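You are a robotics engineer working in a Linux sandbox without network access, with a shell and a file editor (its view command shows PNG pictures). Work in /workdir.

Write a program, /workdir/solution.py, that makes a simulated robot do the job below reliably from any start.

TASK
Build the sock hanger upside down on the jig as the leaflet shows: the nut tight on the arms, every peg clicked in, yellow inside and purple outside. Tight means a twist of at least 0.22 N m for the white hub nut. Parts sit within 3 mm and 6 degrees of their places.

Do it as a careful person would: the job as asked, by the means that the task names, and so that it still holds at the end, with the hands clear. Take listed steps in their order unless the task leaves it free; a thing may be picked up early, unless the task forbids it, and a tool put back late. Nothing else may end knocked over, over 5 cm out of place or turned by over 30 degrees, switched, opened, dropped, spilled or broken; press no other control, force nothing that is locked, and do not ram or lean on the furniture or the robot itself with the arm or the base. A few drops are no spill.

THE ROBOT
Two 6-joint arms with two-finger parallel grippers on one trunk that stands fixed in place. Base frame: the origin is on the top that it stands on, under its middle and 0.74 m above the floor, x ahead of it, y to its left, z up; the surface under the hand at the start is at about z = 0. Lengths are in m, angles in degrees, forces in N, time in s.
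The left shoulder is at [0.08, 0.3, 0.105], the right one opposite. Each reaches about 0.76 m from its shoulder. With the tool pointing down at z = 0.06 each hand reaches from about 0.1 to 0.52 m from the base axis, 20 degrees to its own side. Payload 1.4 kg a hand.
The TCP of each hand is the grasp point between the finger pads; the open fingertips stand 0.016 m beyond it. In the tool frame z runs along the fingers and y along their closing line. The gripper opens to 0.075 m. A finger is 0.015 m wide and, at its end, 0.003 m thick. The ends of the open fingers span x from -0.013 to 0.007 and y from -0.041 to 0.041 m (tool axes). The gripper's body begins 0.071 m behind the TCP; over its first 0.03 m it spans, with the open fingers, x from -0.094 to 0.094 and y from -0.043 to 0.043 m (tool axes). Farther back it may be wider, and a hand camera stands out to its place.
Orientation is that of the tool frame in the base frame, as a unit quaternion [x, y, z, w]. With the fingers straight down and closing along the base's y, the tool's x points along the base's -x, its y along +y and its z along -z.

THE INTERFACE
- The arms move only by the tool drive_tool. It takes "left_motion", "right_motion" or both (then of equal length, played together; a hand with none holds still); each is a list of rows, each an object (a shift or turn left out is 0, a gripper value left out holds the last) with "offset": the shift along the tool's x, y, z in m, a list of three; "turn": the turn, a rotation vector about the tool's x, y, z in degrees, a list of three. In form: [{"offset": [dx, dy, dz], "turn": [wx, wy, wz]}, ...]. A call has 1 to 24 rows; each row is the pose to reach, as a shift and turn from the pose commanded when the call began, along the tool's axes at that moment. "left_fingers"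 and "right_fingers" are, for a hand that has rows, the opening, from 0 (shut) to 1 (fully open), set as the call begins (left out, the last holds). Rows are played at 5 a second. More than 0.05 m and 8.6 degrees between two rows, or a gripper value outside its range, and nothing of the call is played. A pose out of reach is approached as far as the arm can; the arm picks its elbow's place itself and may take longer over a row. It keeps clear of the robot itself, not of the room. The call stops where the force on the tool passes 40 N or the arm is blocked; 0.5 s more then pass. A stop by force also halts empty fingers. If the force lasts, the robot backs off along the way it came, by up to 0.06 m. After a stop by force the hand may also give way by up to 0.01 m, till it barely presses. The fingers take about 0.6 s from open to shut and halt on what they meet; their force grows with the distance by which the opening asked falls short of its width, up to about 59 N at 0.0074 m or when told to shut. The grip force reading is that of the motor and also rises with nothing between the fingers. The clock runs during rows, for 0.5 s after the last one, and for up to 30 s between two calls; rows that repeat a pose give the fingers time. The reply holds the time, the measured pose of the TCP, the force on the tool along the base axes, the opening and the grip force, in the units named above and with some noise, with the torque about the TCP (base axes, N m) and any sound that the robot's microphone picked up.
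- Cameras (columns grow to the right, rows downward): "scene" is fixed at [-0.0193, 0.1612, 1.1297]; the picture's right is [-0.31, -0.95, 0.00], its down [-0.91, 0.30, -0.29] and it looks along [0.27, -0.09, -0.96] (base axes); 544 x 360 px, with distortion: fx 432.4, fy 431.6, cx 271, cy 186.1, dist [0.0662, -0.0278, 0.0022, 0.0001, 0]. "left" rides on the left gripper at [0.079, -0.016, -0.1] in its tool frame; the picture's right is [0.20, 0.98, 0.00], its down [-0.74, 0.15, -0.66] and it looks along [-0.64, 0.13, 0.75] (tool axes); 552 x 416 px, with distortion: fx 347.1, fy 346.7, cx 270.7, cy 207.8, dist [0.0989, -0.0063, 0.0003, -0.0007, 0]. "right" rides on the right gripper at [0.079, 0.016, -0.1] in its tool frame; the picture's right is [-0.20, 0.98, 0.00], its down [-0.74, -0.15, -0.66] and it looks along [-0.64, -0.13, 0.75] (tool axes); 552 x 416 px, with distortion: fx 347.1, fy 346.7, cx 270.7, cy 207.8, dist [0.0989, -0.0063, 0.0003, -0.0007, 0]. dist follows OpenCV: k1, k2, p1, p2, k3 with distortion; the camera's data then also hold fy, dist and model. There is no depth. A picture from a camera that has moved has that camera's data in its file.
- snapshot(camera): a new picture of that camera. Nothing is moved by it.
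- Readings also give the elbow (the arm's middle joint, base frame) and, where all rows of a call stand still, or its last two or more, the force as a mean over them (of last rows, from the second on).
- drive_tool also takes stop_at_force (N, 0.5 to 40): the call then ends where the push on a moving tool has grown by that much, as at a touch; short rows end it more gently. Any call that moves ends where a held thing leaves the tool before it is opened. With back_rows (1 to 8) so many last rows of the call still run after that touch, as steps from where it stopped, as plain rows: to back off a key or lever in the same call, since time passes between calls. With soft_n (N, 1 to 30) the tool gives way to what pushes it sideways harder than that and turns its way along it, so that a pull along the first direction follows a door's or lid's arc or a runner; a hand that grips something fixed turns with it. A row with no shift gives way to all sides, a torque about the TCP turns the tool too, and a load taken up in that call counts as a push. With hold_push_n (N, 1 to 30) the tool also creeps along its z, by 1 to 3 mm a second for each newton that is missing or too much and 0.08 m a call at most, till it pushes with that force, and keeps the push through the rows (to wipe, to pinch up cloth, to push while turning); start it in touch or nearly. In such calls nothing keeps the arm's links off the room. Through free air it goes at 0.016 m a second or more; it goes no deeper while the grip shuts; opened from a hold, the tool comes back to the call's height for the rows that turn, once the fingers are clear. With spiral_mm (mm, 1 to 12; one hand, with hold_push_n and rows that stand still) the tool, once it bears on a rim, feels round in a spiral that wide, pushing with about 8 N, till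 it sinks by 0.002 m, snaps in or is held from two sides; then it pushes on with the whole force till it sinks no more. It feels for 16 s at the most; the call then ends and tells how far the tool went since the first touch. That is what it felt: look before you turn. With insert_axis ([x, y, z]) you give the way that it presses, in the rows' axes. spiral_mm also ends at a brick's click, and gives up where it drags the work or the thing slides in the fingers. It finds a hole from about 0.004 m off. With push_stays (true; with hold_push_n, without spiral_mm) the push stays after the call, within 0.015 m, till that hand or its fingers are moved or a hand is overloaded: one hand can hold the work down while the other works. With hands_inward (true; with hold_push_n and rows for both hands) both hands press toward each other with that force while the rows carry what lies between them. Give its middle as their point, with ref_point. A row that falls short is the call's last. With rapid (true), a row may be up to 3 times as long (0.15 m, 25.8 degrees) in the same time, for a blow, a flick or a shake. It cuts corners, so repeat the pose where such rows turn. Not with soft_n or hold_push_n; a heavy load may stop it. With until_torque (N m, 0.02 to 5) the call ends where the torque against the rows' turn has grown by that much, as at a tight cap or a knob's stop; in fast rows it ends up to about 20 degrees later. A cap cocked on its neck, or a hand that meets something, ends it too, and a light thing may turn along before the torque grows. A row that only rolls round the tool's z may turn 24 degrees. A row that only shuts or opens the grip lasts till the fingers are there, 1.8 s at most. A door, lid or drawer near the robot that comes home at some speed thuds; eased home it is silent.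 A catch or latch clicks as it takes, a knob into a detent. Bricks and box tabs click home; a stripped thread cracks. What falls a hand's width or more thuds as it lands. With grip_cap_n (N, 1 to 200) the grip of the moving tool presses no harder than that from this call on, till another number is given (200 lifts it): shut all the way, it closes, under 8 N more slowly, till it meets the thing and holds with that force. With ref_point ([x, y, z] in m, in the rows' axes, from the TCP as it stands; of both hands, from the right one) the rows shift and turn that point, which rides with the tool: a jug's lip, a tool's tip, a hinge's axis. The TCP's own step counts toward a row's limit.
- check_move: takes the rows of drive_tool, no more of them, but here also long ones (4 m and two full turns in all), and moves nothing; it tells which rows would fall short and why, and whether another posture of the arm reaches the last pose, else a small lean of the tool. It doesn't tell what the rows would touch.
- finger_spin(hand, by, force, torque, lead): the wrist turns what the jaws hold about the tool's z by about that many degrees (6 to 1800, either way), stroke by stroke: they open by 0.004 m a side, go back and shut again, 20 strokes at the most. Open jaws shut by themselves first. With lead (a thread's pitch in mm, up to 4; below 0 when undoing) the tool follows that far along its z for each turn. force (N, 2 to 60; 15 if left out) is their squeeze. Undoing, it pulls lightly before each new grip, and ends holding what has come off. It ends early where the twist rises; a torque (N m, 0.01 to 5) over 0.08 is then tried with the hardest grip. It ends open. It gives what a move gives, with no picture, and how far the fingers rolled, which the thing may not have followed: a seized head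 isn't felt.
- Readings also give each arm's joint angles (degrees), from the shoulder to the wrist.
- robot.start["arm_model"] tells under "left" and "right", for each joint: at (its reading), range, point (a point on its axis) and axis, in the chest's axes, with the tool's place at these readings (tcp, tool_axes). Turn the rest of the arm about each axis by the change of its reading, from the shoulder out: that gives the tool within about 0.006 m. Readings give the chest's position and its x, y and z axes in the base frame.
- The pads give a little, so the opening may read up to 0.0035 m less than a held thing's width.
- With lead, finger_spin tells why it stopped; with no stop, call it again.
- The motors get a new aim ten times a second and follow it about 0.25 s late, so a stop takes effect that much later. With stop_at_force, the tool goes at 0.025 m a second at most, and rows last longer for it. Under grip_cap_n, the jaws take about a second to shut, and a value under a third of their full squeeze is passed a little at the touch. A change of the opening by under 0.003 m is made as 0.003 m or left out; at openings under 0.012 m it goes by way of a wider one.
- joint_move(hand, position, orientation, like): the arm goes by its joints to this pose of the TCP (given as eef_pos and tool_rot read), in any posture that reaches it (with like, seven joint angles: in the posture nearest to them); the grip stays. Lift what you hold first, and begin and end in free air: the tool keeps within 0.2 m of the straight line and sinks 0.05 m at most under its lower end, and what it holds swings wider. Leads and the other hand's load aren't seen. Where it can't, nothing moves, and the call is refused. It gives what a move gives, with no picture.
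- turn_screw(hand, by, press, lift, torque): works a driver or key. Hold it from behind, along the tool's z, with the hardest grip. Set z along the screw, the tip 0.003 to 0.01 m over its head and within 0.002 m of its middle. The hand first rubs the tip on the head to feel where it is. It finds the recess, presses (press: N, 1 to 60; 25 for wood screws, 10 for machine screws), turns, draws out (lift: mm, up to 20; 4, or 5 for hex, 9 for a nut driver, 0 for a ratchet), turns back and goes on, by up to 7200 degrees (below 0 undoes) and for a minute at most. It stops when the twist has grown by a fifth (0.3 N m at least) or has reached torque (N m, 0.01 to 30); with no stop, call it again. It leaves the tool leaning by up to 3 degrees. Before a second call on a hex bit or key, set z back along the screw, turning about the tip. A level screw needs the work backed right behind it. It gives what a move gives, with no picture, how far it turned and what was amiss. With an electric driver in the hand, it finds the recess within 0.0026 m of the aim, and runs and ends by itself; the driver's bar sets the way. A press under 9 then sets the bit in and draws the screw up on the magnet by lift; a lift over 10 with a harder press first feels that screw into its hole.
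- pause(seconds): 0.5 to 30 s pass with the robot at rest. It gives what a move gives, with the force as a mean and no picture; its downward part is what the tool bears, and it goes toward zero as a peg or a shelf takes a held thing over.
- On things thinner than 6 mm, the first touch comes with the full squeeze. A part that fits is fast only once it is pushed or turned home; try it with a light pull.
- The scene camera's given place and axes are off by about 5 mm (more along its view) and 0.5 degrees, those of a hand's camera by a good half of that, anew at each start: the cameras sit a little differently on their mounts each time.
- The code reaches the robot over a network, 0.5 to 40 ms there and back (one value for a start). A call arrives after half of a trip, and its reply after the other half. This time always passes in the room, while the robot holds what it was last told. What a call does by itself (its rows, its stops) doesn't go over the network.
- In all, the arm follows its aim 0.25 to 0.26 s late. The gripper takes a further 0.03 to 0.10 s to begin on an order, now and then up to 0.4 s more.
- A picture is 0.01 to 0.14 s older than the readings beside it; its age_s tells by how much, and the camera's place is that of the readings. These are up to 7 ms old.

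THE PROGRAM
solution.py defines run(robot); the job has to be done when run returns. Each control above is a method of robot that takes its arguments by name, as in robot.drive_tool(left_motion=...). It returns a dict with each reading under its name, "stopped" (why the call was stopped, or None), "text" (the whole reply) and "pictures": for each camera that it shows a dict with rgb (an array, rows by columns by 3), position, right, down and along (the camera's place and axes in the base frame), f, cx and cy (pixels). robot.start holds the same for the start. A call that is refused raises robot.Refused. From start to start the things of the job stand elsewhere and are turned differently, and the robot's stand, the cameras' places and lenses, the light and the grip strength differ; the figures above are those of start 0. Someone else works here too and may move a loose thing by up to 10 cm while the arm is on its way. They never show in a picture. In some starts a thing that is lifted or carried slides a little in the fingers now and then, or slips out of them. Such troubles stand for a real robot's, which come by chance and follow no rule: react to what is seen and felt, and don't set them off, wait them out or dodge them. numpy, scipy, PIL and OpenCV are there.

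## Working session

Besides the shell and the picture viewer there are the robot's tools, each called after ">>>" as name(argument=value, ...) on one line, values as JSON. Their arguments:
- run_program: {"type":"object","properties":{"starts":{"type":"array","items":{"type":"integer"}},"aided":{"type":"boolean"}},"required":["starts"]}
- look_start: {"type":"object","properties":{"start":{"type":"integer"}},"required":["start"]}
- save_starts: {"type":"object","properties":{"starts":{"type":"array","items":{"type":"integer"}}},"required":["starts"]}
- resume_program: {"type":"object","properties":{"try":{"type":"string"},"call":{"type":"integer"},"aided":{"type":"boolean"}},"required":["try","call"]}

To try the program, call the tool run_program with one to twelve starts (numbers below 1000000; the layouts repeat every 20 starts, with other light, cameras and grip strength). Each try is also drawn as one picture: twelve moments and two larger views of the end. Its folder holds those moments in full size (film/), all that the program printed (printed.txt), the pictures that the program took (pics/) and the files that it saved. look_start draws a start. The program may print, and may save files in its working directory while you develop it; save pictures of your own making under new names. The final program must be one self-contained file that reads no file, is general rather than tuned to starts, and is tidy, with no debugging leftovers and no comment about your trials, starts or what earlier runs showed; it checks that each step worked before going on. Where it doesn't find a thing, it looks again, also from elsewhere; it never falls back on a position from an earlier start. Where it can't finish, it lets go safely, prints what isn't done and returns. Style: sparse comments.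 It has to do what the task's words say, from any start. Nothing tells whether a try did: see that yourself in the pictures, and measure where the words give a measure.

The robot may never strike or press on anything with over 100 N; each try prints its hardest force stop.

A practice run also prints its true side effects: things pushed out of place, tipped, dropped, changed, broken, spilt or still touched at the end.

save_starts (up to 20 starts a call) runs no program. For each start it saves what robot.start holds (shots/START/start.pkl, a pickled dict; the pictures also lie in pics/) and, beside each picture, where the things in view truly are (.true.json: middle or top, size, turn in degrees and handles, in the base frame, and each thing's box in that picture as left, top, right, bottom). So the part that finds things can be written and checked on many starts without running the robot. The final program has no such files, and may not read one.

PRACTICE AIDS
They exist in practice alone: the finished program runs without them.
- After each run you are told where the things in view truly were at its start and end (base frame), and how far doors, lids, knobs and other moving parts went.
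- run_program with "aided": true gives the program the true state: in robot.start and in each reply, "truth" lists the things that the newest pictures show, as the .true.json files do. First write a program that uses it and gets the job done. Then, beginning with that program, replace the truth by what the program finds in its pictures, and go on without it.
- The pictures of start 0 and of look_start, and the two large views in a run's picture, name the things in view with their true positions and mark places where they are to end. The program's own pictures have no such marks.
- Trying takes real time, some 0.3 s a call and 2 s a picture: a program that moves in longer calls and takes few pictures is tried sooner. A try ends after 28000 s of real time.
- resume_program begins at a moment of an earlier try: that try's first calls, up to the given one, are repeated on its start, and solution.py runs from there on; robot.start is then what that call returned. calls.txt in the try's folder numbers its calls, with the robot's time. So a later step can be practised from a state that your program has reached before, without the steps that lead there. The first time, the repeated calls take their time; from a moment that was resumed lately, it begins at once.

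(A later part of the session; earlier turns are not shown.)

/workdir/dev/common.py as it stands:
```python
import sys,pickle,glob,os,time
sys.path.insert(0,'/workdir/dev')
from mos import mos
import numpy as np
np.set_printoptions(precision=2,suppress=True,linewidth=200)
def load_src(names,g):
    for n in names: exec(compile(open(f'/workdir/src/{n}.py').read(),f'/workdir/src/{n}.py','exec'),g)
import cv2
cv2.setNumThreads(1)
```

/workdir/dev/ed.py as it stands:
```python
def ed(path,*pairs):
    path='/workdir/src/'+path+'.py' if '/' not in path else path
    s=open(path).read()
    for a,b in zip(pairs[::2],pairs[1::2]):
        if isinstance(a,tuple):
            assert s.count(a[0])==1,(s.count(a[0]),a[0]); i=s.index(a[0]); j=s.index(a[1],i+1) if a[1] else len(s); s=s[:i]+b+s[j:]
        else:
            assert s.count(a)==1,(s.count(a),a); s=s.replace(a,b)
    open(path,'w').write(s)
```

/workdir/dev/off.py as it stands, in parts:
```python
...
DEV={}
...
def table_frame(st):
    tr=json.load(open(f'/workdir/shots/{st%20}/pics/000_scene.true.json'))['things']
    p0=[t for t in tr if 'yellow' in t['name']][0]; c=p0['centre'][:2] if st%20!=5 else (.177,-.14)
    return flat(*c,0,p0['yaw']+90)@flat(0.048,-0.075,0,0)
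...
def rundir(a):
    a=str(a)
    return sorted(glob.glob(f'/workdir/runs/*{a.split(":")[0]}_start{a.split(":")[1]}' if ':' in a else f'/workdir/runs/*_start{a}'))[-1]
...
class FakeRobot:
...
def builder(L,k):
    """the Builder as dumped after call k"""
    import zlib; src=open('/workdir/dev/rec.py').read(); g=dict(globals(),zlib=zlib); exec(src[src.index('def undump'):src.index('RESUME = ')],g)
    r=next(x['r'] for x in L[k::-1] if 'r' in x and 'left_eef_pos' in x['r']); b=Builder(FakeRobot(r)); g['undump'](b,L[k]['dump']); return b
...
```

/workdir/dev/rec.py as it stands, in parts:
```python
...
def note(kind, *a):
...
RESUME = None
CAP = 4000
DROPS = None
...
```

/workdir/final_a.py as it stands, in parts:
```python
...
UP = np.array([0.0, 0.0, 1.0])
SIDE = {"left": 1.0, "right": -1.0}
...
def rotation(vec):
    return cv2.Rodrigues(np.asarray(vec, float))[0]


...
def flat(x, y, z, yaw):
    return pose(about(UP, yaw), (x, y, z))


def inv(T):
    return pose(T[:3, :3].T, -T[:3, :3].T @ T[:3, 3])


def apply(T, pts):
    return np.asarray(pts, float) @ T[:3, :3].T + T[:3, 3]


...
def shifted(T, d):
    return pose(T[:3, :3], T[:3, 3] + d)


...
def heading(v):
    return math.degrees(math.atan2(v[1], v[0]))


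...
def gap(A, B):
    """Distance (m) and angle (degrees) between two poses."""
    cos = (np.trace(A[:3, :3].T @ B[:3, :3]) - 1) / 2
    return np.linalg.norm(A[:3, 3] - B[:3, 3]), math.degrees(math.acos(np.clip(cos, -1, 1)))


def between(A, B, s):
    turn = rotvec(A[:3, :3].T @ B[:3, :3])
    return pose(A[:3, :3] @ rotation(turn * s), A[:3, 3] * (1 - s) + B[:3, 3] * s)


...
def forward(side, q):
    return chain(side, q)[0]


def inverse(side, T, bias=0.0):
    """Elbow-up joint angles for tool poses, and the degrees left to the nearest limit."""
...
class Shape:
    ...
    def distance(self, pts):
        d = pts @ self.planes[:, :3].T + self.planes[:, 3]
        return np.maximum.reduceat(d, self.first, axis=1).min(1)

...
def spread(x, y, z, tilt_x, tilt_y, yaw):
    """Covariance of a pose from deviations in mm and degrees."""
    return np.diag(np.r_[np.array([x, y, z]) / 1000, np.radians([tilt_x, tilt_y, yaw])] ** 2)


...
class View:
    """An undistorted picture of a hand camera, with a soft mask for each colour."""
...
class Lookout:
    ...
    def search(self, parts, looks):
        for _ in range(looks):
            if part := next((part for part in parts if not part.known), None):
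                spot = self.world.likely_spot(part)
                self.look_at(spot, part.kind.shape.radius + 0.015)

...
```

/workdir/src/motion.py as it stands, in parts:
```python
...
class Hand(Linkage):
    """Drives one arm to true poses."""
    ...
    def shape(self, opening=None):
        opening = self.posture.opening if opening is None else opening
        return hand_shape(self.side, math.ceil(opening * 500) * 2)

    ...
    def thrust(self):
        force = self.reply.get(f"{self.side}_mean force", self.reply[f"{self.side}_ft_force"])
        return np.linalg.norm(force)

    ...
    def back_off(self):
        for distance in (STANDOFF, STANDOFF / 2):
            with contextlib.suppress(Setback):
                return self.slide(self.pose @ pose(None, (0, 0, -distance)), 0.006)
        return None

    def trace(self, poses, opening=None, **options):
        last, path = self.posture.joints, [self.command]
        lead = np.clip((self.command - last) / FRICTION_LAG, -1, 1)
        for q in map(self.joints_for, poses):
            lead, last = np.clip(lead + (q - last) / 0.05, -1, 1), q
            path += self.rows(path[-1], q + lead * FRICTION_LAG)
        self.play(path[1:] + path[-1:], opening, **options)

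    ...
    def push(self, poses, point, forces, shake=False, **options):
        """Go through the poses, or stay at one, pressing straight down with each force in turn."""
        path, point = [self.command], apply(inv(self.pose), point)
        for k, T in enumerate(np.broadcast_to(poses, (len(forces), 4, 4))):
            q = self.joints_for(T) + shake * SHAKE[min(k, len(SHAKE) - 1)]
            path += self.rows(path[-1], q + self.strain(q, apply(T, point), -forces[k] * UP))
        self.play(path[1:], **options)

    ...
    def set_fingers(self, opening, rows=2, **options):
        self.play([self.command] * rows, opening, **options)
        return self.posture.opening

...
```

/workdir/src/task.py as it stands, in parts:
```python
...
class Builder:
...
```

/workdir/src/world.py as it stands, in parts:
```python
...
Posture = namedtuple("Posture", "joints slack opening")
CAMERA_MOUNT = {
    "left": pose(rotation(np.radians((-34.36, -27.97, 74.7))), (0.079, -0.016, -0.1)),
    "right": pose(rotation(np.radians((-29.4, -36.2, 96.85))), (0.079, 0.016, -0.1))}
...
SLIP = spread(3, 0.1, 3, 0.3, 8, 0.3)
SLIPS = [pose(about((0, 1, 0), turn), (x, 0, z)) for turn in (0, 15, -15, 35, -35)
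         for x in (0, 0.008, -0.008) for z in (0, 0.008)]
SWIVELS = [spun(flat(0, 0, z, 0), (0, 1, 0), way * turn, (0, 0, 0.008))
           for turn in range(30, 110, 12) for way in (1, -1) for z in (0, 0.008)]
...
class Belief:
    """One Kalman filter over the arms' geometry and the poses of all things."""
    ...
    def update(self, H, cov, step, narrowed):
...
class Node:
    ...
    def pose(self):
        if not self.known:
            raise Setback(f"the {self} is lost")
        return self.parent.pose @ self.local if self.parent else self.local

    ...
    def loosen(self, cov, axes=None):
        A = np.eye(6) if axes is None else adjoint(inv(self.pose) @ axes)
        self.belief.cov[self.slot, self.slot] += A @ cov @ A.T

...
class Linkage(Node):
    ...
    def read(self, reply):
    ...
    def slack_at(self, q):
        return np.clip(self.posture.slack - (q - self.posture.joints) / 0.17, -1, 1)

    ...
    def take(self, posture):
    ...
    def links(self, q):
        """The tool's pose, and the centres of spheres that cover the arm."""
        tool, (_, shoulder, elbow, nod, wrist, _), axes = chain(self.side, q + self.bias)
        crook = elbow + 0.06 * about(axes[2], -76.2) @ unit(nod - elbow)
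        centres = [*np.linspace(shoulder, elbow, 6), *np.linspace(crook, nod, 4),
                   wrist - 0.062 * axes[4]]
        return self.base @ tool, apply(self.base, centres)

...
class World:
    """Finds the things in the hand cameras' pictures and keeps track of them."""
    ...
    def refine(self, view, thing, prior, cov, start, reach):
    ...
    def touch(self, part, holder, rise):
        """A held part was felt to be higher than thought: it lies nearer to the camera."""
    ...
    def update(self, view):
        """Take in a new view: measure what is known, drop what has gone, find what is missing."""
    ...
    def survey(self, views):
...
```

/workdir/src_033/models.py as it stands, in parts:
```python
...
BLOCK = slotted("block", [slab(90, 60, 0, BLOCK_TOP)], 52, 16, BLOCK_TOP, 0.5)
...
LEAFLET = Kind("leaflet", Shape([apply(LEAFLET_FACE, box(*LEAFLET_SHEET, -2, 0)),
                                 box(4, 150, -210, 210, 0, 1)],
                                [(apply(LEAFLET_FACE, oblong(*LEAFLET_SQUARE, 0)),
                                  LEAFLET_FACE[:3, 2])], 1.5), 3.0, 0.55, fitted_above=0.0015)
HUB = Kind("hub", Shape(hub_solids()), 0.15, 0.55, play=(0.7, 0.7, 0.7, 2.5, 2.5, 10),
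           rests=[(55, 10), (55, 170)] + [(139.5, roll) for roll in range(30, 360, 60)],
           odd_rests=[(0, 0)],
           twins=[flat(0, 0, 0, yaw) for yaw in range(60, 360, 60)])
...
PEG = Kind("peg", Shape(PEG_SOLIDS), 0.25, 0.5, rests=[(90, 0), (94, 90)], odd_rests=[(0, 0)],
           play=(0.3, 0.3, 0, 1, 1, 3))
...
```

View /workdir/v/a.png

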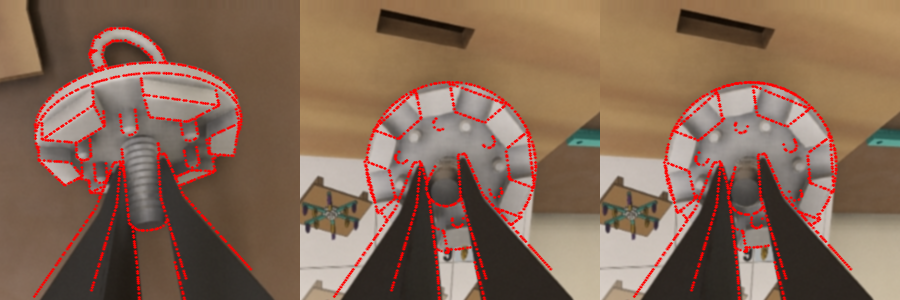

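```bash
cd /workdir/dev; cat ../src/models.py | sed -n 1,92p; cat > h3.py <<'E'
from off import *
import re
np.set_printoptions(precision=3,suppress=True,linewidth=200)
for d in sorted(glob.glob('/workdir/runs/02[789]_start*')+glob.glob('/workdir/runs/033_start*')):
    if not os.path.exists(d+'/log.pkl'): continue
    st=int(d.split('start')[-1]); L=pickle.load(open(d+'/log.pkl','rb')); T=open(d+'/trace.txt').read()
    k=int(re.search(r'\[(\d+)\] PUT  hub.*True',T)[1])
    try: b=builder(L,k)
    except Exception as e: print(d,'x',e); continue
    w=b.world; h=w.hub.parent; B=table_frame(st%20)@flat(.17,.07,0,-90)
    e=L[k+1]; cmd=forward(h.side,h.command); rows=e['kw'][h.side+'_motion']
    Ts=[h.pose]+[h.links(inverse(h.side,cmd@pose(rotation(np.radians(r['turn'])),r['offset']))[0])[0] for r in rows]
    Ts=[between(a,c,s) for a,c in zip(Ts,Ts[1:]) for s in (.25,.5,.75,1)]
    cl=lambda sh,U:min(sh.distance(apply(inv(U)@t@w.hub.local,HUB.shape.probes)).min() for t in Ts[6:])
    print(d[14:],st%20,'block',(w.block.pose[:2,3]-B[:2,3]).round(3) if w.block.known else 'UNKNOWN','clear %.0f'%(1000*cl(BLOCK.shape,B)),'pegs %.0f'%(1000*min(cl(PEG.shape,p.pose) for p in w.pegs if p.known)),'leaf %.0f'%(1000*cl(LEAFLET.shape,w.leaflet.pose)),'end:',any(7 in x['state']['things'] for x in L if 'state' in x))
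    del L
E
python3 h3.py
```

```text
# ------------------------------------------------------------------ models

JIG_TOP, TRAY_TOP, BLOCK_TOP = 70.0, 16.0, 64.0
PIN_RADIUS, ARM_HEIGHT, STEM = 24.0, 15.0, 9.5
PEG_HOLES = {"yellow": 56.0, "purple": 102.0}
TRAY_HOLES = [(x, y, TRAY_TOP) for x in (-75, -25, 25, 75) for y in (-48, 0, 48)]
LEAFLET_FACE = pose(np.column_stack([(0, -1, 0), (0.5, 0, 0.866), (-0.866, 0, 0.5)]), (0, 0, 2))
LEAFLET_SHEET, LEAFLET_SQUARE = (-210, 210, 0, 297), (107, 197, 22, 106)

PEG_SOLIDS = [lathe([(6.2, 0), (6.2, 4)]), mirrored([(8.6, 8.2), (6.3, 42.5), (3.6, 52.3)], 11.8),
              lathe([(1.8, -STEM), (2.8, -8), (2.6, 8.2)], n=12)]
FINGER_RINGS = np.array([oblong(-6, 6.2, 0, 2.8, 15.9), oblong(-26.2, 6.5, 0, 7.4, -11),
                         oblong(-75.6, 6.3, 6, 24, -50.5), oblong(-95, 6, 7, 28, -62)])
FINGER_SOLIDS = [FINGER_RINGS[k:k + 2] for k in range(3)]


def hub_solids():
    solids = [lathe([(42, 0), (42, 4)], n=48), lathe([(7.7, 4), (7.7, 38.5), (5.8, 40.7)]),
              slab(46, 11.8, -9.4, 0)]
    wedge = np.array([[(28.1, -7.2, z), (38.8, -13.4, z), (38.8, 13.4, z), (28.1, 7.2, z)]
                      for z in (4, 11.1)])
    pin = lathe([(2.8, 4), (2.8, 12), (1.8, 13)], PIN_RADIUS, n=12)
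    for k in range(6):
        solids += [wedge @ about(UP, 60 * k + 30).T, pin @ about(UP, 60 * k).T]
    bends = np.radians(np.arange(0, 271, 30))
    hook = [(0, 0, -9)] + [(16 * math.sin(a), 0, 16 * math.cos(a) - 39) for a in bends]
    return solids + [rod(a, b, 2.7) for a, b in zip(hook, hook[1:])]


class Kind:
    """A sort of thing: its shape, the coloured marks it is found by and the ways it rests."""

    def __init__(self, name, shape, error, score, marks=None, rests=((0, 0),), period=360,
                 twins=(), play=(0, 0, 0, 0, 0, 0), fitted_above=-1.0, odd_rests=()):
        self.score = score
        self.name, self.shape, self.marks, self.period = name, shape, marks or shape, period
        self.twins, self.play, self.fitted_above = twins, spread(*play), fitted_above
        self.steady = [self.resting(*rest) for rest in rests]
        self.rests = self.steady + [self.resting(*rest) for rest in odd_rests]
        turn = math.degrees(error / 1000 / shape.radius)
        A = adjoint(pose(None, shape.centre))
        self.noise = A @ spread(error, error, error, turn, turn, turn) @ A.T

    def resting(self, tilt, roll):
        R = about((1, 0, 0), tilt) @ about(UP, roll)
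        x, y, _ = R @ self.shape.centre
        return pose(R, (-x, -y, -(self.shape.corners @ R[2]).min() if tilt else 0.0))


def spread(x, y, z, tilt_x, tilt_y, yaw):
    """Covariance of a pose from deviations in mm and degrees."""
    return np.diag(np.r_[np.array([x, y, z]) / 1000, np.radians([tilt_x, tilt_y, yaw])] ** 2)


def slotted(name, solids, length, width, top, error):
    slot = slab(length, width, top - 0.1, top)
    return Kind(name, Shape(solids, [(slot[1], UP)], 1.2), error, 0.78, Shape([slot]),
                period=180, fitted_above=0.05)


JIG = slotted("jig", [slab(290, 270, 58, JIG_TOP), box(100, 120, -125, 125, 0, 58),
                      box(-120, -100, -125, 125, 0, 58)], 47.2, 13.1, JIG_TOP, 0.3)
BLOCK = slotted("block", [slab(90, 60, 0, BLOCK_TOP)], 52, 16, BLOCK_TOP, 0.5)
TRAY = Kind("tray", Shape([slab(190, 132, 0, TRAY_TOP)], step=1.2), 0.5, 0.8,
            Shape([PEG_SOLIDS[1] + hole for hole in TRAY_HOLES], step=5), period=180,
            fitted_above=0.0155)
LEAFLET = Kind("leaflet", Shape([apply(LEAFLET_FACE, box(*LEAFLET_SHEET, -2, 0)),
                                 box(4, 150, -210, 210, 0, 1)],
                                [(apply(LEAFLET_FACE, oblong(*LEAFLET_SQUARE, 0)),
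                                  LEAFLET_FACE[:3, 2])], 1.5), 3.0, 0.55, fitted_above=0.0015)
HUB = Kind("hub", Shape(hub_solids()), 0.15, 0.55, play=(0.7, 0.7, 0.7, 2.5, 2.5, 10),
           rests=[(55, 10), (55, 170)] + [(139.5, roll) for roll in range(30, 360, 60)],
           odd_rests=[(0, 0)],
           twins=[flat(0, 0, 0, yaw) for yaw in range(60, 360, 60)])
ARM = Kind("arm", Shape([box(-8.5, 22, -7, 7, 5, ARM_HEIGHT), box(22, 114, -7, 7, 0, ARM_HEIGHT)],
                        [(ring(x, 0, ARM_HEIGHT, 3.4), UP) for x in (0, *PEG_HOLES.values())]
                        + [(ring(0, 0, 5, 3.4), -UP)]),
           0.1, 0.68, rests=[(0, 0), (90, 0), (-90, 0), (180, 0)],
           twins=[spun(spun(np.eye(4), (1, 0, 0), roll, (0, 0, 0.0075)), UP, yaw, (0.05275, 0, 0))
                  for roll in (0, 90, 180, 270) for yaw in (0, 180)][1:])
NUT = Kind("nut", Shape([lathe([(27, 0), (27, 3.7)], n=40), lathe([(17.2, 3.7), (17.2, 22)], n=32)],
                        [(ring(0, 0, 22, 8.3, 24), UP), (ring(0, 0, 0, 8.3, 24), -UP)]),
           0.15, 0.58, rests=[(0, 0), (118, 0), (180, 0)])
PEG = Kind("peg", Shape(PEG_SOLIDS), 0.25, 0.5, rests=[(90, 0), (94, 90)], odd_rests=[(0, 0)],
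           play=(0.3, 0.3, 0, 1, 1, 3))
FINGERS = [Kind("finger", Shape([solid * (1, s, 1) for solid in FINGER_SOLIDS]), 0.3, 0.5,
                fitted_above=-0.045) for s in (1, -1)]
RAIL = Kind("rail", Shape([box(-95, 7, -50, 50, -85, -59)], step=5), 1.0, 1.0)
027_start31 11 block [-0.006 -0.008] clear 139 pegs 139 leaf 163 end: True
027_start32 12 block [ 0.003 -0.003] clear 73 pegs 26 leaf 139 end: True
027_start36 16 block [ 0.001 -0.002] clear 14 pegs 91 leaf 104 end: True
027_start39 19 block [0.003 0.002] clear 21 pegs 83 leaf 89 end: True
028_start43 3 block [-0.003 -0.002] clear 23 pegs 75 leaf 110 end: True
028_start48 8 block [-0.001 -0.002] clear 175 pegs 219 leaf 144 end: True
028_start50 10 block [-0.002  0.007] clear 181 pegs 207 leaf 130 end: True
028_start53 13 block [ 0.003 -0.004] clear 26 pegs 45 leaf 97 end: True
028_start54 14 block [0.001 0.002] clear 93 pegs 109 leaf 186 end: True
028_start55 15 block [-0.     0.005] clear 136 pegs 94 leaf 176 end: True
028_start58 18 block [0.002 0.   ] clear 158 pegs 191 leaf 165 end: True
029_start60 0 block [ 0.001 -0.001] clear 41 pegs 66 leaf 117 end: True
029_start62 2 block [ 0.003 -0.001] clear 17 pegs 70 leaf 114 end: True
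029_start65 5 block [ 0.001 -0.   ] clear 18 pegs 71 leaf 121 end: True
029_start66 6 block [0.002 0.   ] clear 99 pegs 135 leaf 144 end: True
029_start67 7 block [-0.001 -0.   ] clear 122 pegs 66 leaf 188 end: True
029_start69 9 block [-0.    -0.001] clear 166 pegs 197 leaf 171 end: True
033_start77 17 block [0.001 0.001] clear 151 pegs 189 leaf 148 end: True
033_start78 18 block [ 0.001 -0.002] clear 157 pegs 190 leaf 164 end: True
033_start81 1 block [0.002 0.   ] clear 242 pegs 278 leaf 190 end: True
033_start84 4 block [ 0.001 -0.001] clear 86 pegs 35 leaf 138 end: True
033_start86 6 block [0.001 0.001] clear 109 pegs 142 leaf 174 end: True
033_start89 9 block [ 0.001 -0.001] clear 172 pegs 203 leaf 162 end: True
```

```bash
cd /workdir/dev && cat > rp.py <<'E'
# replay the pictures of a tidy run through World
from off import *
np.set_printoptions(precision=3,suppress=True,linewidth=200)
def tidy(a):
    d=rundir(a); C=[l.split() for l in open(d+'/calls.txt')]
    P=sorted((f for f in glob.glob(d+'/pics/*.png') if '/000_' not in f),key=lambda f:int(os.path.basename(f).split('_')[0]))
    PIC=dict(zip([int(l[0]) for l in C if l[3]=='snapshot'],P)); PIC[-1]=d+'/pics/000_left.png'; PIC[0]=d+'/pics/000_right.png'
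    w=World(Belief()); r=pickle.load(open('/workdir/shots/0/start.pkl','rb')); H=[Hand(FakeRobot(r),w,s) for s in SIDE]; H[0].other,H[1].other=H[1],H[0]
    def view(n,opening):
        j=json.load(open(PIC[n][:-4]+'.json')); j['rgb']=cv2.imread(PIC[n])[...,::-1]; h=H['right' in PIC[n]]
        T=pose(Rotation.from_matrix(np.array([j['right'],j['down'],j['along']]).T).as_matrix(),j['position'])@inv(CAMERA_MOUNT[h.side])
        q=inverse(h.side,T)[0]; h.take(Posture(q,h.slack_at(q),opening)); return View(j,h)
    return w,H,PIC,view
if __name__=='__main__':
    w,H,PIC,view=tidy('034:120'); ns=sorted(PIC)
    views=[view(n,.075 if n<=0 else .004) for n in ns[:24]]
    w.survey(sorted(views,key=lambda v:v.hand.side)); print([str(t) for t in w.things if not t.known])
    for n in ns[24:]:
        if n>120: break
        w.update(view(n,.004 if n<116 else .03))
    print([str(t) for t in w.things if not t.known]); B=table_frame(0)@flat(.17,.07,0,-90); print(B[:3,3],w.block.known and (w.block.pose[:3,3],heading(w.block.pose[:3,0])))
    h=H[1]; view(126,.015); q0=h.posture.joints; loc=inv(shifted(h.pose,-.012*UP))@w.hub.pose; view(129,.015); q1=h.posture.joints
    for q in np.linspace(q0,q1,16):
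        T=h.links(q)[0]; p=apply(T@loc,HUB.shape.probes); print(T[:3,3],'%.3f'%p[:,2].min(),'block %.0f'%(1000*BLOCK.shape.distance(apply(inv(B),p)).min()),'pegs %.0f'%(1000*min(PEG.shape.distance(apply(inv(g.pose),p)).min() for g in w.pegs if g.known)))
E
python3 rp.py
```

```text
['nut']
['nut']
[ 0.445 -0.195  0.   ] (array([ 0.446, -0.197, -0.   ]), 89.71842039542818)
[ 0.369 -0.417  0.068] 0.014 block 108 pegs 27
[ 0.383 -0.394  0.07 ] 0.012 block 87 pegs 16
[ 0.396 -0.368  0.073] 0.011 block 65 pegs 26
[ 0.407 -0.341  0.077] 0.011 block 42 pegs 35
[ 0.417 -0.313  0.081] 0.012 block 18 pegs 43
[ 0.424 -0.283  0.086] 0.013 block -6 pegs 49
[ 0.429 -0.252  0.091] 0.016 block -16 pegs 53
[ 0.431 -0.22   0.097] 0.019 block -16 pegs 55
[ 0.431 -0.187  0.104] 0.024 block -7 pegs 54
[ 0.427 -0.153  0.111] 0.029 block 3 pegs 51
[ 0.421 -0.119  0.12 ] 0.036 block 14 pegs 54
[ 0.41  -0.084  0.128] 0.043 block 29 pegs 73
[ 0.397 -0.05   0.138] 0.051 block 61 pegs 107
[ 0.38  -0.017  0.148] 0.061 block 93 pegs 137
[0.359 0.015 0.159] 0.071 block 125 pegs 163
[0.334 0.045 0.17 ] 0.082 block 155 pegs 188
```

```bash
cd /workdir && cat dev/mk.sh; cat src_033/{kin,shape,models,vision,world,motion,plan,look,task}.py dev/rec.py | sed 's/^CAP = 4000/CAP = 215/' > solution.py; grep -n "^CAP" solution.py; sed -n 125,130p runs/034_start120/calls.txt
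```

```text
#!/bin/bash
# mk.sh [extra files]: dev build
cd /workdir; cat src/{kin,shape,models,vision,world,motion,plan,look}.py "$@" dev/rec.py > solution.py; python3 -B -c "import solution"
2710:CAP = 215
125 188.9 s drive_tool
126 188.9 s snapshot
127 194.4 s drive_tool
128 195.2 s joint_move
129 195.2 s snapshot
130 198.7 s drive_tool
```

>>> run_program(starts=[120], aided=true)

```text
start 120: the program ran to its end; ended at 224 s after 147 calls; force stops 0; side effects: none; picture: runs/039_start120/film.png
truly, at the start (base frame, m): hanger hub middle [0.376, -0.387, 0.029], turned 163.0 degrees; hanger arm middle [0.1, 0.109, 0.008], turned 26.0 degrees; hanger arm middle [0.329, 0.235, 0.008], turned 178.0 degrees; hanger arm middle [0.3, 0.304, 0.008], turned -22.0 degrees; hanger arm middle [0.316, 0.483, 0.008], turned 88.0 degrees; hanger arm middle [0.494, 0.342, 0.008], turned -86.0 degrees; yellow hanger peg middle [0.275, -0.24, 0.037], turned -90.0 degrees; yellow hanger peg middle [0.227, -0.29, 0.037], turned -90.0 degrees; yellow hanger peg middle [0.275, -0.34, 0.037], turned -90.0 degrees; yellow hanger peg middle [0.323, -0.24, 0.037], turned -90.0 degrees; yellow hanger peg middle [0.323, -0.29, 0.037], turned -90.0 degrees; purple hanger peg middle [0.227, -0.24, 0.037], turned -90.0 degrees; purple hanger peg middle [0.227, -0.34, 0.037], turned -90.0 degrees; purple hanger peg middle [0.275, -0.19, 0.037], turned -90.0 degrees; purple hanger peg middle [0.275, -0.29, 0.037], turned -90.0 degrees; purple hanger peg middle [0.323, -0.19, 0.037], turned -90.0 degrees
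truly, at the end (base frame, m): hanger hub middle [0.34, 0.05, 0.062], turned -91.0 degrees; hanger arm middle [0.1, 0.109, 0.008], turned 26.0 degrees; hanger arm middle [0.3, 0.304, 0.008], turned -22.0 degrees; hanger arm middle [0.316, 0.483, 0.008], turned 88.0 degrees; hanger arm middle [0.494, 0.342, 0.008], turned -86.0 degrees; hanger arm middle [0.172, 0.302, 0.008], turned 54.0 degrees; yellow hanger peg middle [0.227, -0.19, 0.037], turned -90.0 degrees; purple hanger peg middle [0.227, -0.24, 0.037], turned -90.0 degrees; purple hanger peg middle [0.275, -0.19, 0.037], turned -90.0 degrees; purple hanger peg middle [0.323, -0.19, 0.037], turned -90.0 degrees
EXC KeyboardInterrupt('dev cap') ['play', 'call', 'f']
cpu 28
```

```bash
cd /workdir; sed -n '/PICK hub/,$p' runs/039_start120/trace.txt | cut -c1-190 | head -32; python3 dev/tl.py 039:120 108 140; python3 dev/tl.py 034:120 108 132; cd dev; sed -i "s#^for d in sorted(glob.*#for d in [rundir(a) for a in sys.argv[1:]]:#" h3.py; python3 h3.py 039:120
```

```text
[111] PICK hub [ 0.38 -0.39  0.03] right cost 2.909 w 0.0155 at [ 0.    0.   28.17] lean 27 30 to [0.34 0.05 0.07] tilt 54 0 True cpu 26
[112]    r 164 tcp [ 373.06 -358.6   132.27] lag [ 1.64 -1.15  0.52] F [-2.4, 0.2, -1.4] M [0.01, -0.01, 0.01] w 0.0044 0.1  
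[114]   look hub 66 s89 r4 x5 +0pegs
[115]    r 165.8 tcp [ 373.06 -358.62  132.41] lag [ 1.44 -0.95  0.22] F [-1.96, -0.01, -1.35] M [-0.01, 0.0, -0.01] w 0.0296 0  
[116]    r 169.9 tcp [ 361.64 -429.69   86.92] lag [ 0.05  0.31 -1.74] F [1.3, -0.5, 0.7] M [-0.05, 0.01, -0.03] w 0.0296 0  
[118]   look hub 68 s100 r5 x9 +0pegs
[119]    r 173.6 tcp [ 365.   -425.08   74.3 ] lag [-0.3   0.46  0.33] F [-0.4, 0.3, 0.4] M [0.0, 0.02, -0.01] w 0.0296 0.1   settle [-0.32  0.45  0.33]
[120]   look hub 65 s99 r4 x12 +0pegs
[121]    r 175.2 tcp [ 368.63 -418.32   59.49] lag [ 0.59  1.99 -2.17] F [2.9, -3.0, 1.1] M [0.05, 0.07, -0.04] w 0.0296 0  
[122]    r 177.9 tcp [ 368.9  -417.64   59.25] lag [ 0.18 -0.19 -0.68] F [-0.8, -0.7, -0.3] M [0.0, -0.04, 0.02] w 0.0296 0.1   settle [ 0.15 -0.19 -0.68]
[123]    r 179.1 tcp [ 369.12 -417.89   59.16] lag [-0.02  0.11 -0.58] F [0.37, -0.33, 0.53] M [0.01, -0.01, 0.01] w 0.0196 0.1  
[124]    r 180.6 tcp [ 369.11 -417.94   59.07] lag [-0.02  0.21 -0.48] F [0.22, -0.01, 0.2] M [-0.03, 0.04, 0.02] w 0.0145 58.6  
[124] gripped hub 0.0145 0.0155 (np.float64(0.0005191872563185342), 0.08554364472571022)
[125]    r 182 tcp [ 369.47 -418.03   67.87] lag [0.31 0.19 4.8 ] F [-0.1, 0.0, -0.5] M [-0.03, -0.07, 0.04] w 0.0145 58.8  
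[126] changed False
[126]   look hub* 64 s92 r10 x1|pur 15 s50 r7 x14|pur 15 s50 r7 x14 +0pegs
[126] PUT  hub [ 0.38 -0.39  0.04] right cost 1.603 w 0.0145 at [ 0.45 -0.73 28.55] lean 27 30 to [0.34 0.05 0.07] tilt 55 0 True cpu 27
[127]    r 187.6 tcp [332.87  43.68 169.89] lag [3.29 2.18 2.38] F [-0.9, -1.2, -1.3] M [0.01, 0.04, -0.03] w 0.0145 59.5  
[129]   look arm 89 s95 r4 x5|hub* 65 s92 r4 x0 +0pegs
[130]    r 189.6 tcp [334.34  45.2  161.42] lag [1.8  0.23 3.69] F [1.5, 1.6, 0.2] M [-0.01, 0.05, 0.01] w 0.0145 59.1  
[131]   look arm 88 s92 r3 x2|hub* 66 s92 r3 x0 +0pegs
[132]    r 192.6 tcp [335.04  45.45 162.33] lag [1.08 0.24 1.84] F [0.5, 0.8, -0.7] M [0.02, 0.02, 0.03] w 0.0145 58.9   settle [0.94 0.34 1.94]
[133]    r 195.3 tcp [335.46  45.2  163.29] lag [0.32 0.8  0.94] F [0.3, 0.8, 0.6] M [0.0, -0.02, -0.04] w 0.0145 59.3   settle [0.52 0.59 0.99]
[134]    r 198.1 tcp [335.57  46.66 162.49] lag [ 0.78 -1.13  1.74] F [-1.0, -2.1, -1.3] M [0.01, 0.0, 0.0] w 0.0145 59   settle [ 0.42 -0.86  1.79]
[135]    r 200.8 tcp [336.02  45.31 166.06] lag [-0.29  0.83 -1.66] F [0.6, 0.0, 0.0] M [0.01, 0.02, 0.02] w 0.0145 58.9   settle [-0.04  0.49 -1.78]
[136]    r 202.6 tcp [335.98  45.82 150.36] lag [-1.4   0.95  0.71] F [1.2, 1.3, 0.6] M [-0.02, 0.04, 0.01] w 0.0145 59.6  
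[137]    r 204.3 tcp [335.88  45.26 134.58] lag [-0.21  0.43  1.54] F [1.2, 1.5, -0.3] M [-0.01, 0.04, 0.01] w 0.0145 59.3  
[138]    r 206.1 tcp [335.42  46.2  120.5 ] lag [-0.82  0.52  0.55] F [0.5, 1.5, 0.2] M [-0.03, 0.01, -0.01] w 0.0145 59.2  
[139]    r 207.8 tcp [335.74  45.7  106.45] lag [-0.78  0.63 -1.15] F [0.5, 1.0, -0.8] M [-0.05, 0.01, 0.03] w 0.0145 58.5  
[140]    r 208.9 tcp [335.92  46.47 103.38] lag [-0.71 -0.39 -3.09] F [0.5, 1.4, 2.0] M [-0.08, 0.05, 0.03] w 0.0145 59.4  
[141]    r 211.5 tcp [336.29  46.04 103.31] lag [-2.53 -2.44 -5.34] F [-1.3, -1.2, -0.5] M [0.02, -0.09, 0.0] w 0.0145 59.6  
[142]   look arm 80 s49 r3 x1|hub* 71 s78 r3 x0 +0pegs
 [108 r 300,-146,130] 5.1 J [111 r 298,-192,142] 3.4 J [114 r 373,-360,129] 1.0 4.1 J [118 r 366,-424,85] 3.0 [120 r 369,-418,73] 1.6 2.7 1.2 1.5 1.4 [126 r 373,-412,66] 5.6 J [129 r 338,37,167] 1.3 [131 r 339,36,158] 2.9 2.7 2.8 2.7 1.8 1.7 1.8 1.7 1.1
 [108 r 300,-146,131] 5.1 J [111 r 297,-191,142] 3.2 J [114 r 374,-360,130] 1.0 4.1 J [118 r 366,-424,86] 2.9 [120 r 369,-418,73] 1.6 2.8 1.1 1.6 1.3 [126 r 373,-412,66] 5.5 J [129 r 339,37,165] 3.5 [131 r 340,36,159] 2.9
039_start120 0 block [ 0.001 -0.002] clear 41 pegs 42 leaf 116 end: True
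```

```bash
cd /workdir; cat runs/029_start*/trace.txt runs/033_start*/trace.txt | grep -o "[a-z]\{3\}\* [0-9]*" | awk '{k=$1; b=int($2/10); c[k" "b]++} END{for(x in c) print x,c[x]}' | sort | awk '{printf "%s%s:%s  ",$1,$2,$3} END{print ""}'; grep -h -A1 "changed True" runs/029_start*/trace.txt runs/033_start*/trace.txt | grep -v "changed\|^--" | sed 's/.*\(slip.*\)/\1/; s/.*\([a-z]\{3\}\* [0-9]* s[0-9]*\).*/\1/; s/np.float64//g' | cut -c1-44 | tr '\n' ';'
```

```text
arm*3:2  arm*4:8  arm*5:5  arm*6:34  arm*7:156  arm*8:144  arm*9:19  hub*2:4  hub*3:16  hub*4:15  hub*5:57  hub*6:32  hub*7:9  nut*6:16  nut*7:23  nut*8:8  pur*3:14  pur*4:15  pur*5:83  pur*6:97  pur*7:48  yel*4:7  yel*5:43  yel*6:110  yel*7:78  yel*8:3  
yel* 52 s64;yel* 45 s61;arm* 71 s28;arm* 80 s59;yel* 72 s88;yel* 58 s59;hub* 68 s79;yel* 57 s62;arm* 37 s27;pur* 53 s42;hub* 37 s78;arm* 84 s57;slip 0.3625 0.7843 ((0.002417901962439587), ;arm* 54 s38;slip 0.4228 0.7496 ((0.0012620633515983309),;arm* 77 s79;
```

```bash
cd /workdir/dev && cat > /tmp/e3.py <<'E'
from ed import ed
ed('world',('''        slips = SLIPS if stay.score > 0.5''','''    def touch(self'''),'''        astray = stay.score < 0.3 * part.kind.score
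        roll = spread(0, 0, 0, 0, 0, 12 * (astray and part.kind is HUB))
        for slip, reach in itertools.product(SLIPS + SWIVELS if astray else SLIPS, (7, 20)):
            for yaw in (0, 20, -20) if roll.any() else (0,):
                start = tool @ slip @ part.local @ flat(0, 0, 0, yaw)
                fit, _ = self.refine(view, part, start, cov + A @ SLIP @ A.T + roll, start, reach)
                if fit and fit.score > best.score and fit.count > (0.6 - astray / 5) * stay.count:
                    best = fit
            if reach > 7 and best.score > 1.1 * part.kind.score:
                break
        moved = (np.array(gap(best.pose, stay.pose)) > (0.001, 1.5)).any()
        if moved and best.score > (0.6 if astray else 0.85) * part.kind.score:
            note("slip", stay.score, best.score, gap(best.pose, T))  # DEV
            part.local = inv(tool) @ best.pose
            part.loosen((A @ SLIP @ A.T + roll) / 4)

''')
E
PYTHONPATH=. python3 /tmp/e3.py; python3 s4.py
```

```text
first 0.6118686471681738 691 0.55
129 repeats False
[('changed', True), ('slip', np.float64(0.0641935304419839), np.float64(0.5909619885463475), (np.float64(0.031846764488506166), 59.26972795247946))] [np.float64(0.5890180131858592)] [-0.659 -0.349  0.667] 11.058452606201172
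131 repeats False
[('changed', True), ('slip', np.float64(0.06857462187668939), np.float64(0.5745804069232205), (np.float64(0.03158807904845732), 59.66476098187067))] [np.float64(0.5797768900926146)] [-0.656 -0.35   0.669] 10.775179624557495
147 repeats False
[('changed', True), ('slip', np.float64(0.05769175181417501), np.float64(0.5724523574323838), (np.float64(0.03429198558107759), 66.77848904911833))] [np.float64(0.5740658273832675)] [-0.77  -0.373  0.518] 10.97519302368164
208 repeats False
[('changed', True), ('slip', np.float64(0.05948923480609292), np.float64(0.5668798335357963), (np.float64(0.03505553903600392), 67.39555678016778))] [np.float64(0.5757027037076897)] [-0.768 -0.359  0.531] 10.660273551940918
```

View /workdir/v/a.png

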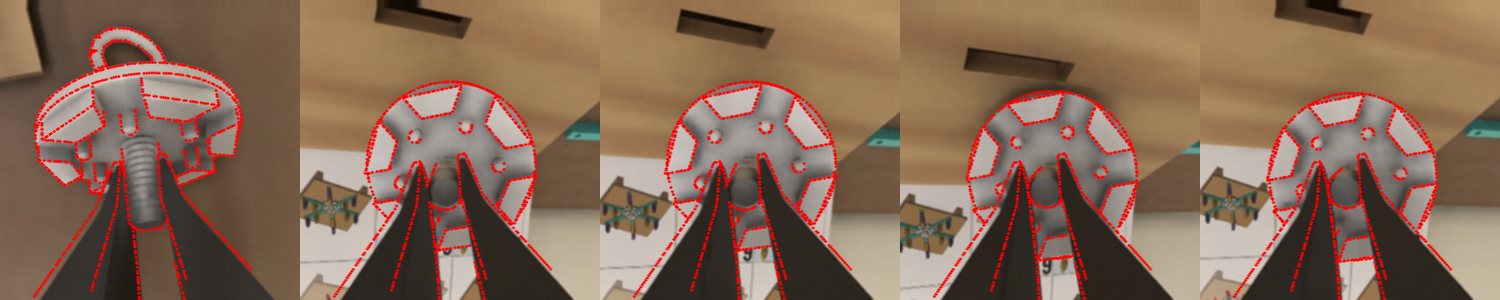

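```bash
cd /workdir; cat > dev/x_relax.py <<'E'


def run(robot):
    b = Builder(robot); DEV["builder"] = b; h = b.hands[0]
    T = h.pose
    try:
        h.push(T, apply(T, (0, 0, 0.02)), [1, 3, 5, 3, 1])
    except Setback as e:
        print("setback", e)
    print(h.thrust(), (h.pose - T)[:3, 3] * 1000)
    h.set_fingers(0.021); print(h.thrust(), (h.pose - T)[:3, 3] * 1000)
    h.back_off(); print(h.thrust(), (h.pose - T)[:3, 3] * 1000)
    print([t for t in TXT if "relax" in t])
E
dev/mk.sh src/task.py dev/x_relax.py
```

```text
(no output)
```

>>> resume_program(try="034_start120", call=1130)

```text
start 120: the program ran to its end; ended at 1878 s after 7 calls; force stops 0; side effects: none; picture: runs/040_start120/film.png
truly, at the start (base frame, m): hanger hub middle [0.376, -0.387, 0.029], turned 163.0 degrees; hanger arm middle [0.1, 0.109, 0.008], turned 26.0 degrees; hanger arm middle [0.329, 0.235, 0.008], turned 178.0 degrees; hanger arm middle [0.3, 0.304, 0.008], turned -22.0 degrees; hanger arm middle [0.316, 0.483, 0.008], turned 88.0 degrees; hanger arm middle [0.494, 0.342, 0.008], turned -86.0 degrees; yellow hanger peg middle [0.275, -0.24, 0.037], turned -90.0 degrees; yellow hanger peg middle [0.227, -0.29, 0.037], turned -90.0 degrees; yellow hanger peg middle [0.275, -0.34, 0.037], turned -90.0 degrees; yellow hanger peg middle [0.323, -0.24, 0.037], turned -90.0 degrees; yellow hanger peg middle [0.323, -0.29, 0.037], turned -90.0 degrees; purple hanger peg middle [0.227, -0.24, 0.037], turned -90.0 degrees; purple hanger peg middle [0.227, -0.34, 0.037], turned -90.0 degrees; purple hanger peg middle [0.275, -0.19, 0.037], turned -90.0 degrees; purple hanger peg middle [0.275, -0.29, 0.037], turned -90.0 degrees; purple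 hanger peg middle [0.323, -0.19, 0.037], turned -90.0 degrees
truly, at the end (base frame, m): hanger hub middle [0.341, 0.049, 0.062], turned 90.0 degrees; hanger arm middle [0.341, 0.126, 0.078], turned 90.0 degrees; hanger arm middle [0.274, 0.087, 0.078], turned 151.0 degrees; hanger arm middle [0.343, -0.028, 0.078], turned -87.0 degrees; hanger arm middle [0.409, 0.014, 0.078], turned -26.0 degrees; hanger arm middle [0.274, 0.01, 0.078], turned -149.0 degrees; hanger arm middle [0.406, 0.089, 0.078], turned 32.0 degrees; white hub nut middle [0.341, 0.049, 0.096], turned 112.0 degrees; yellow hanger peg middle [0.341, 0.129, 0.106], turned -90.0 degrees; yellow hanger peg middle [0.272, 0.008, 0.106], turned -148.0 degrees; yellow hanger peg middle [0.271, 0.089, 0.106], turned -29.0 degrees; yellow hanger peg middle [0.412, 0.012, 0.106], turned -24.0 degrees; yellow hanger peg middle [0.409, 0.091, 0.106], turned -147.0 degrees; yellow hanger peg middle [0.343, -0.031, 0.106], turned -86.0 degrees; purple hanger peg middle [0.448, 0.116, 0.106], turned 33.0 degrees; purple hanger peg middle [0.232, 0.111, 0.107], turned -29.0 degrees
setback left hand out of reach, approached as far as the arm can
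0.8154140052758476 [ 6.09 -1.34  9.5 ]
0.5688585061331156 [ 5.88 -1.5   9.5 ]
1.489966442575134 [-13.98   9.84  28.51]
['[3] relax 3.323', '[5] relax 0.8154']
cpu 0
```

```bash
cd /workdir; dev/mk.sh src/task.py; grep -n "^CAP\|^DROPS" solution.py; rm -rf src_041; cp -r src src_041
```

```text
2755:CAP = 4000
2756:DROPS = None
```

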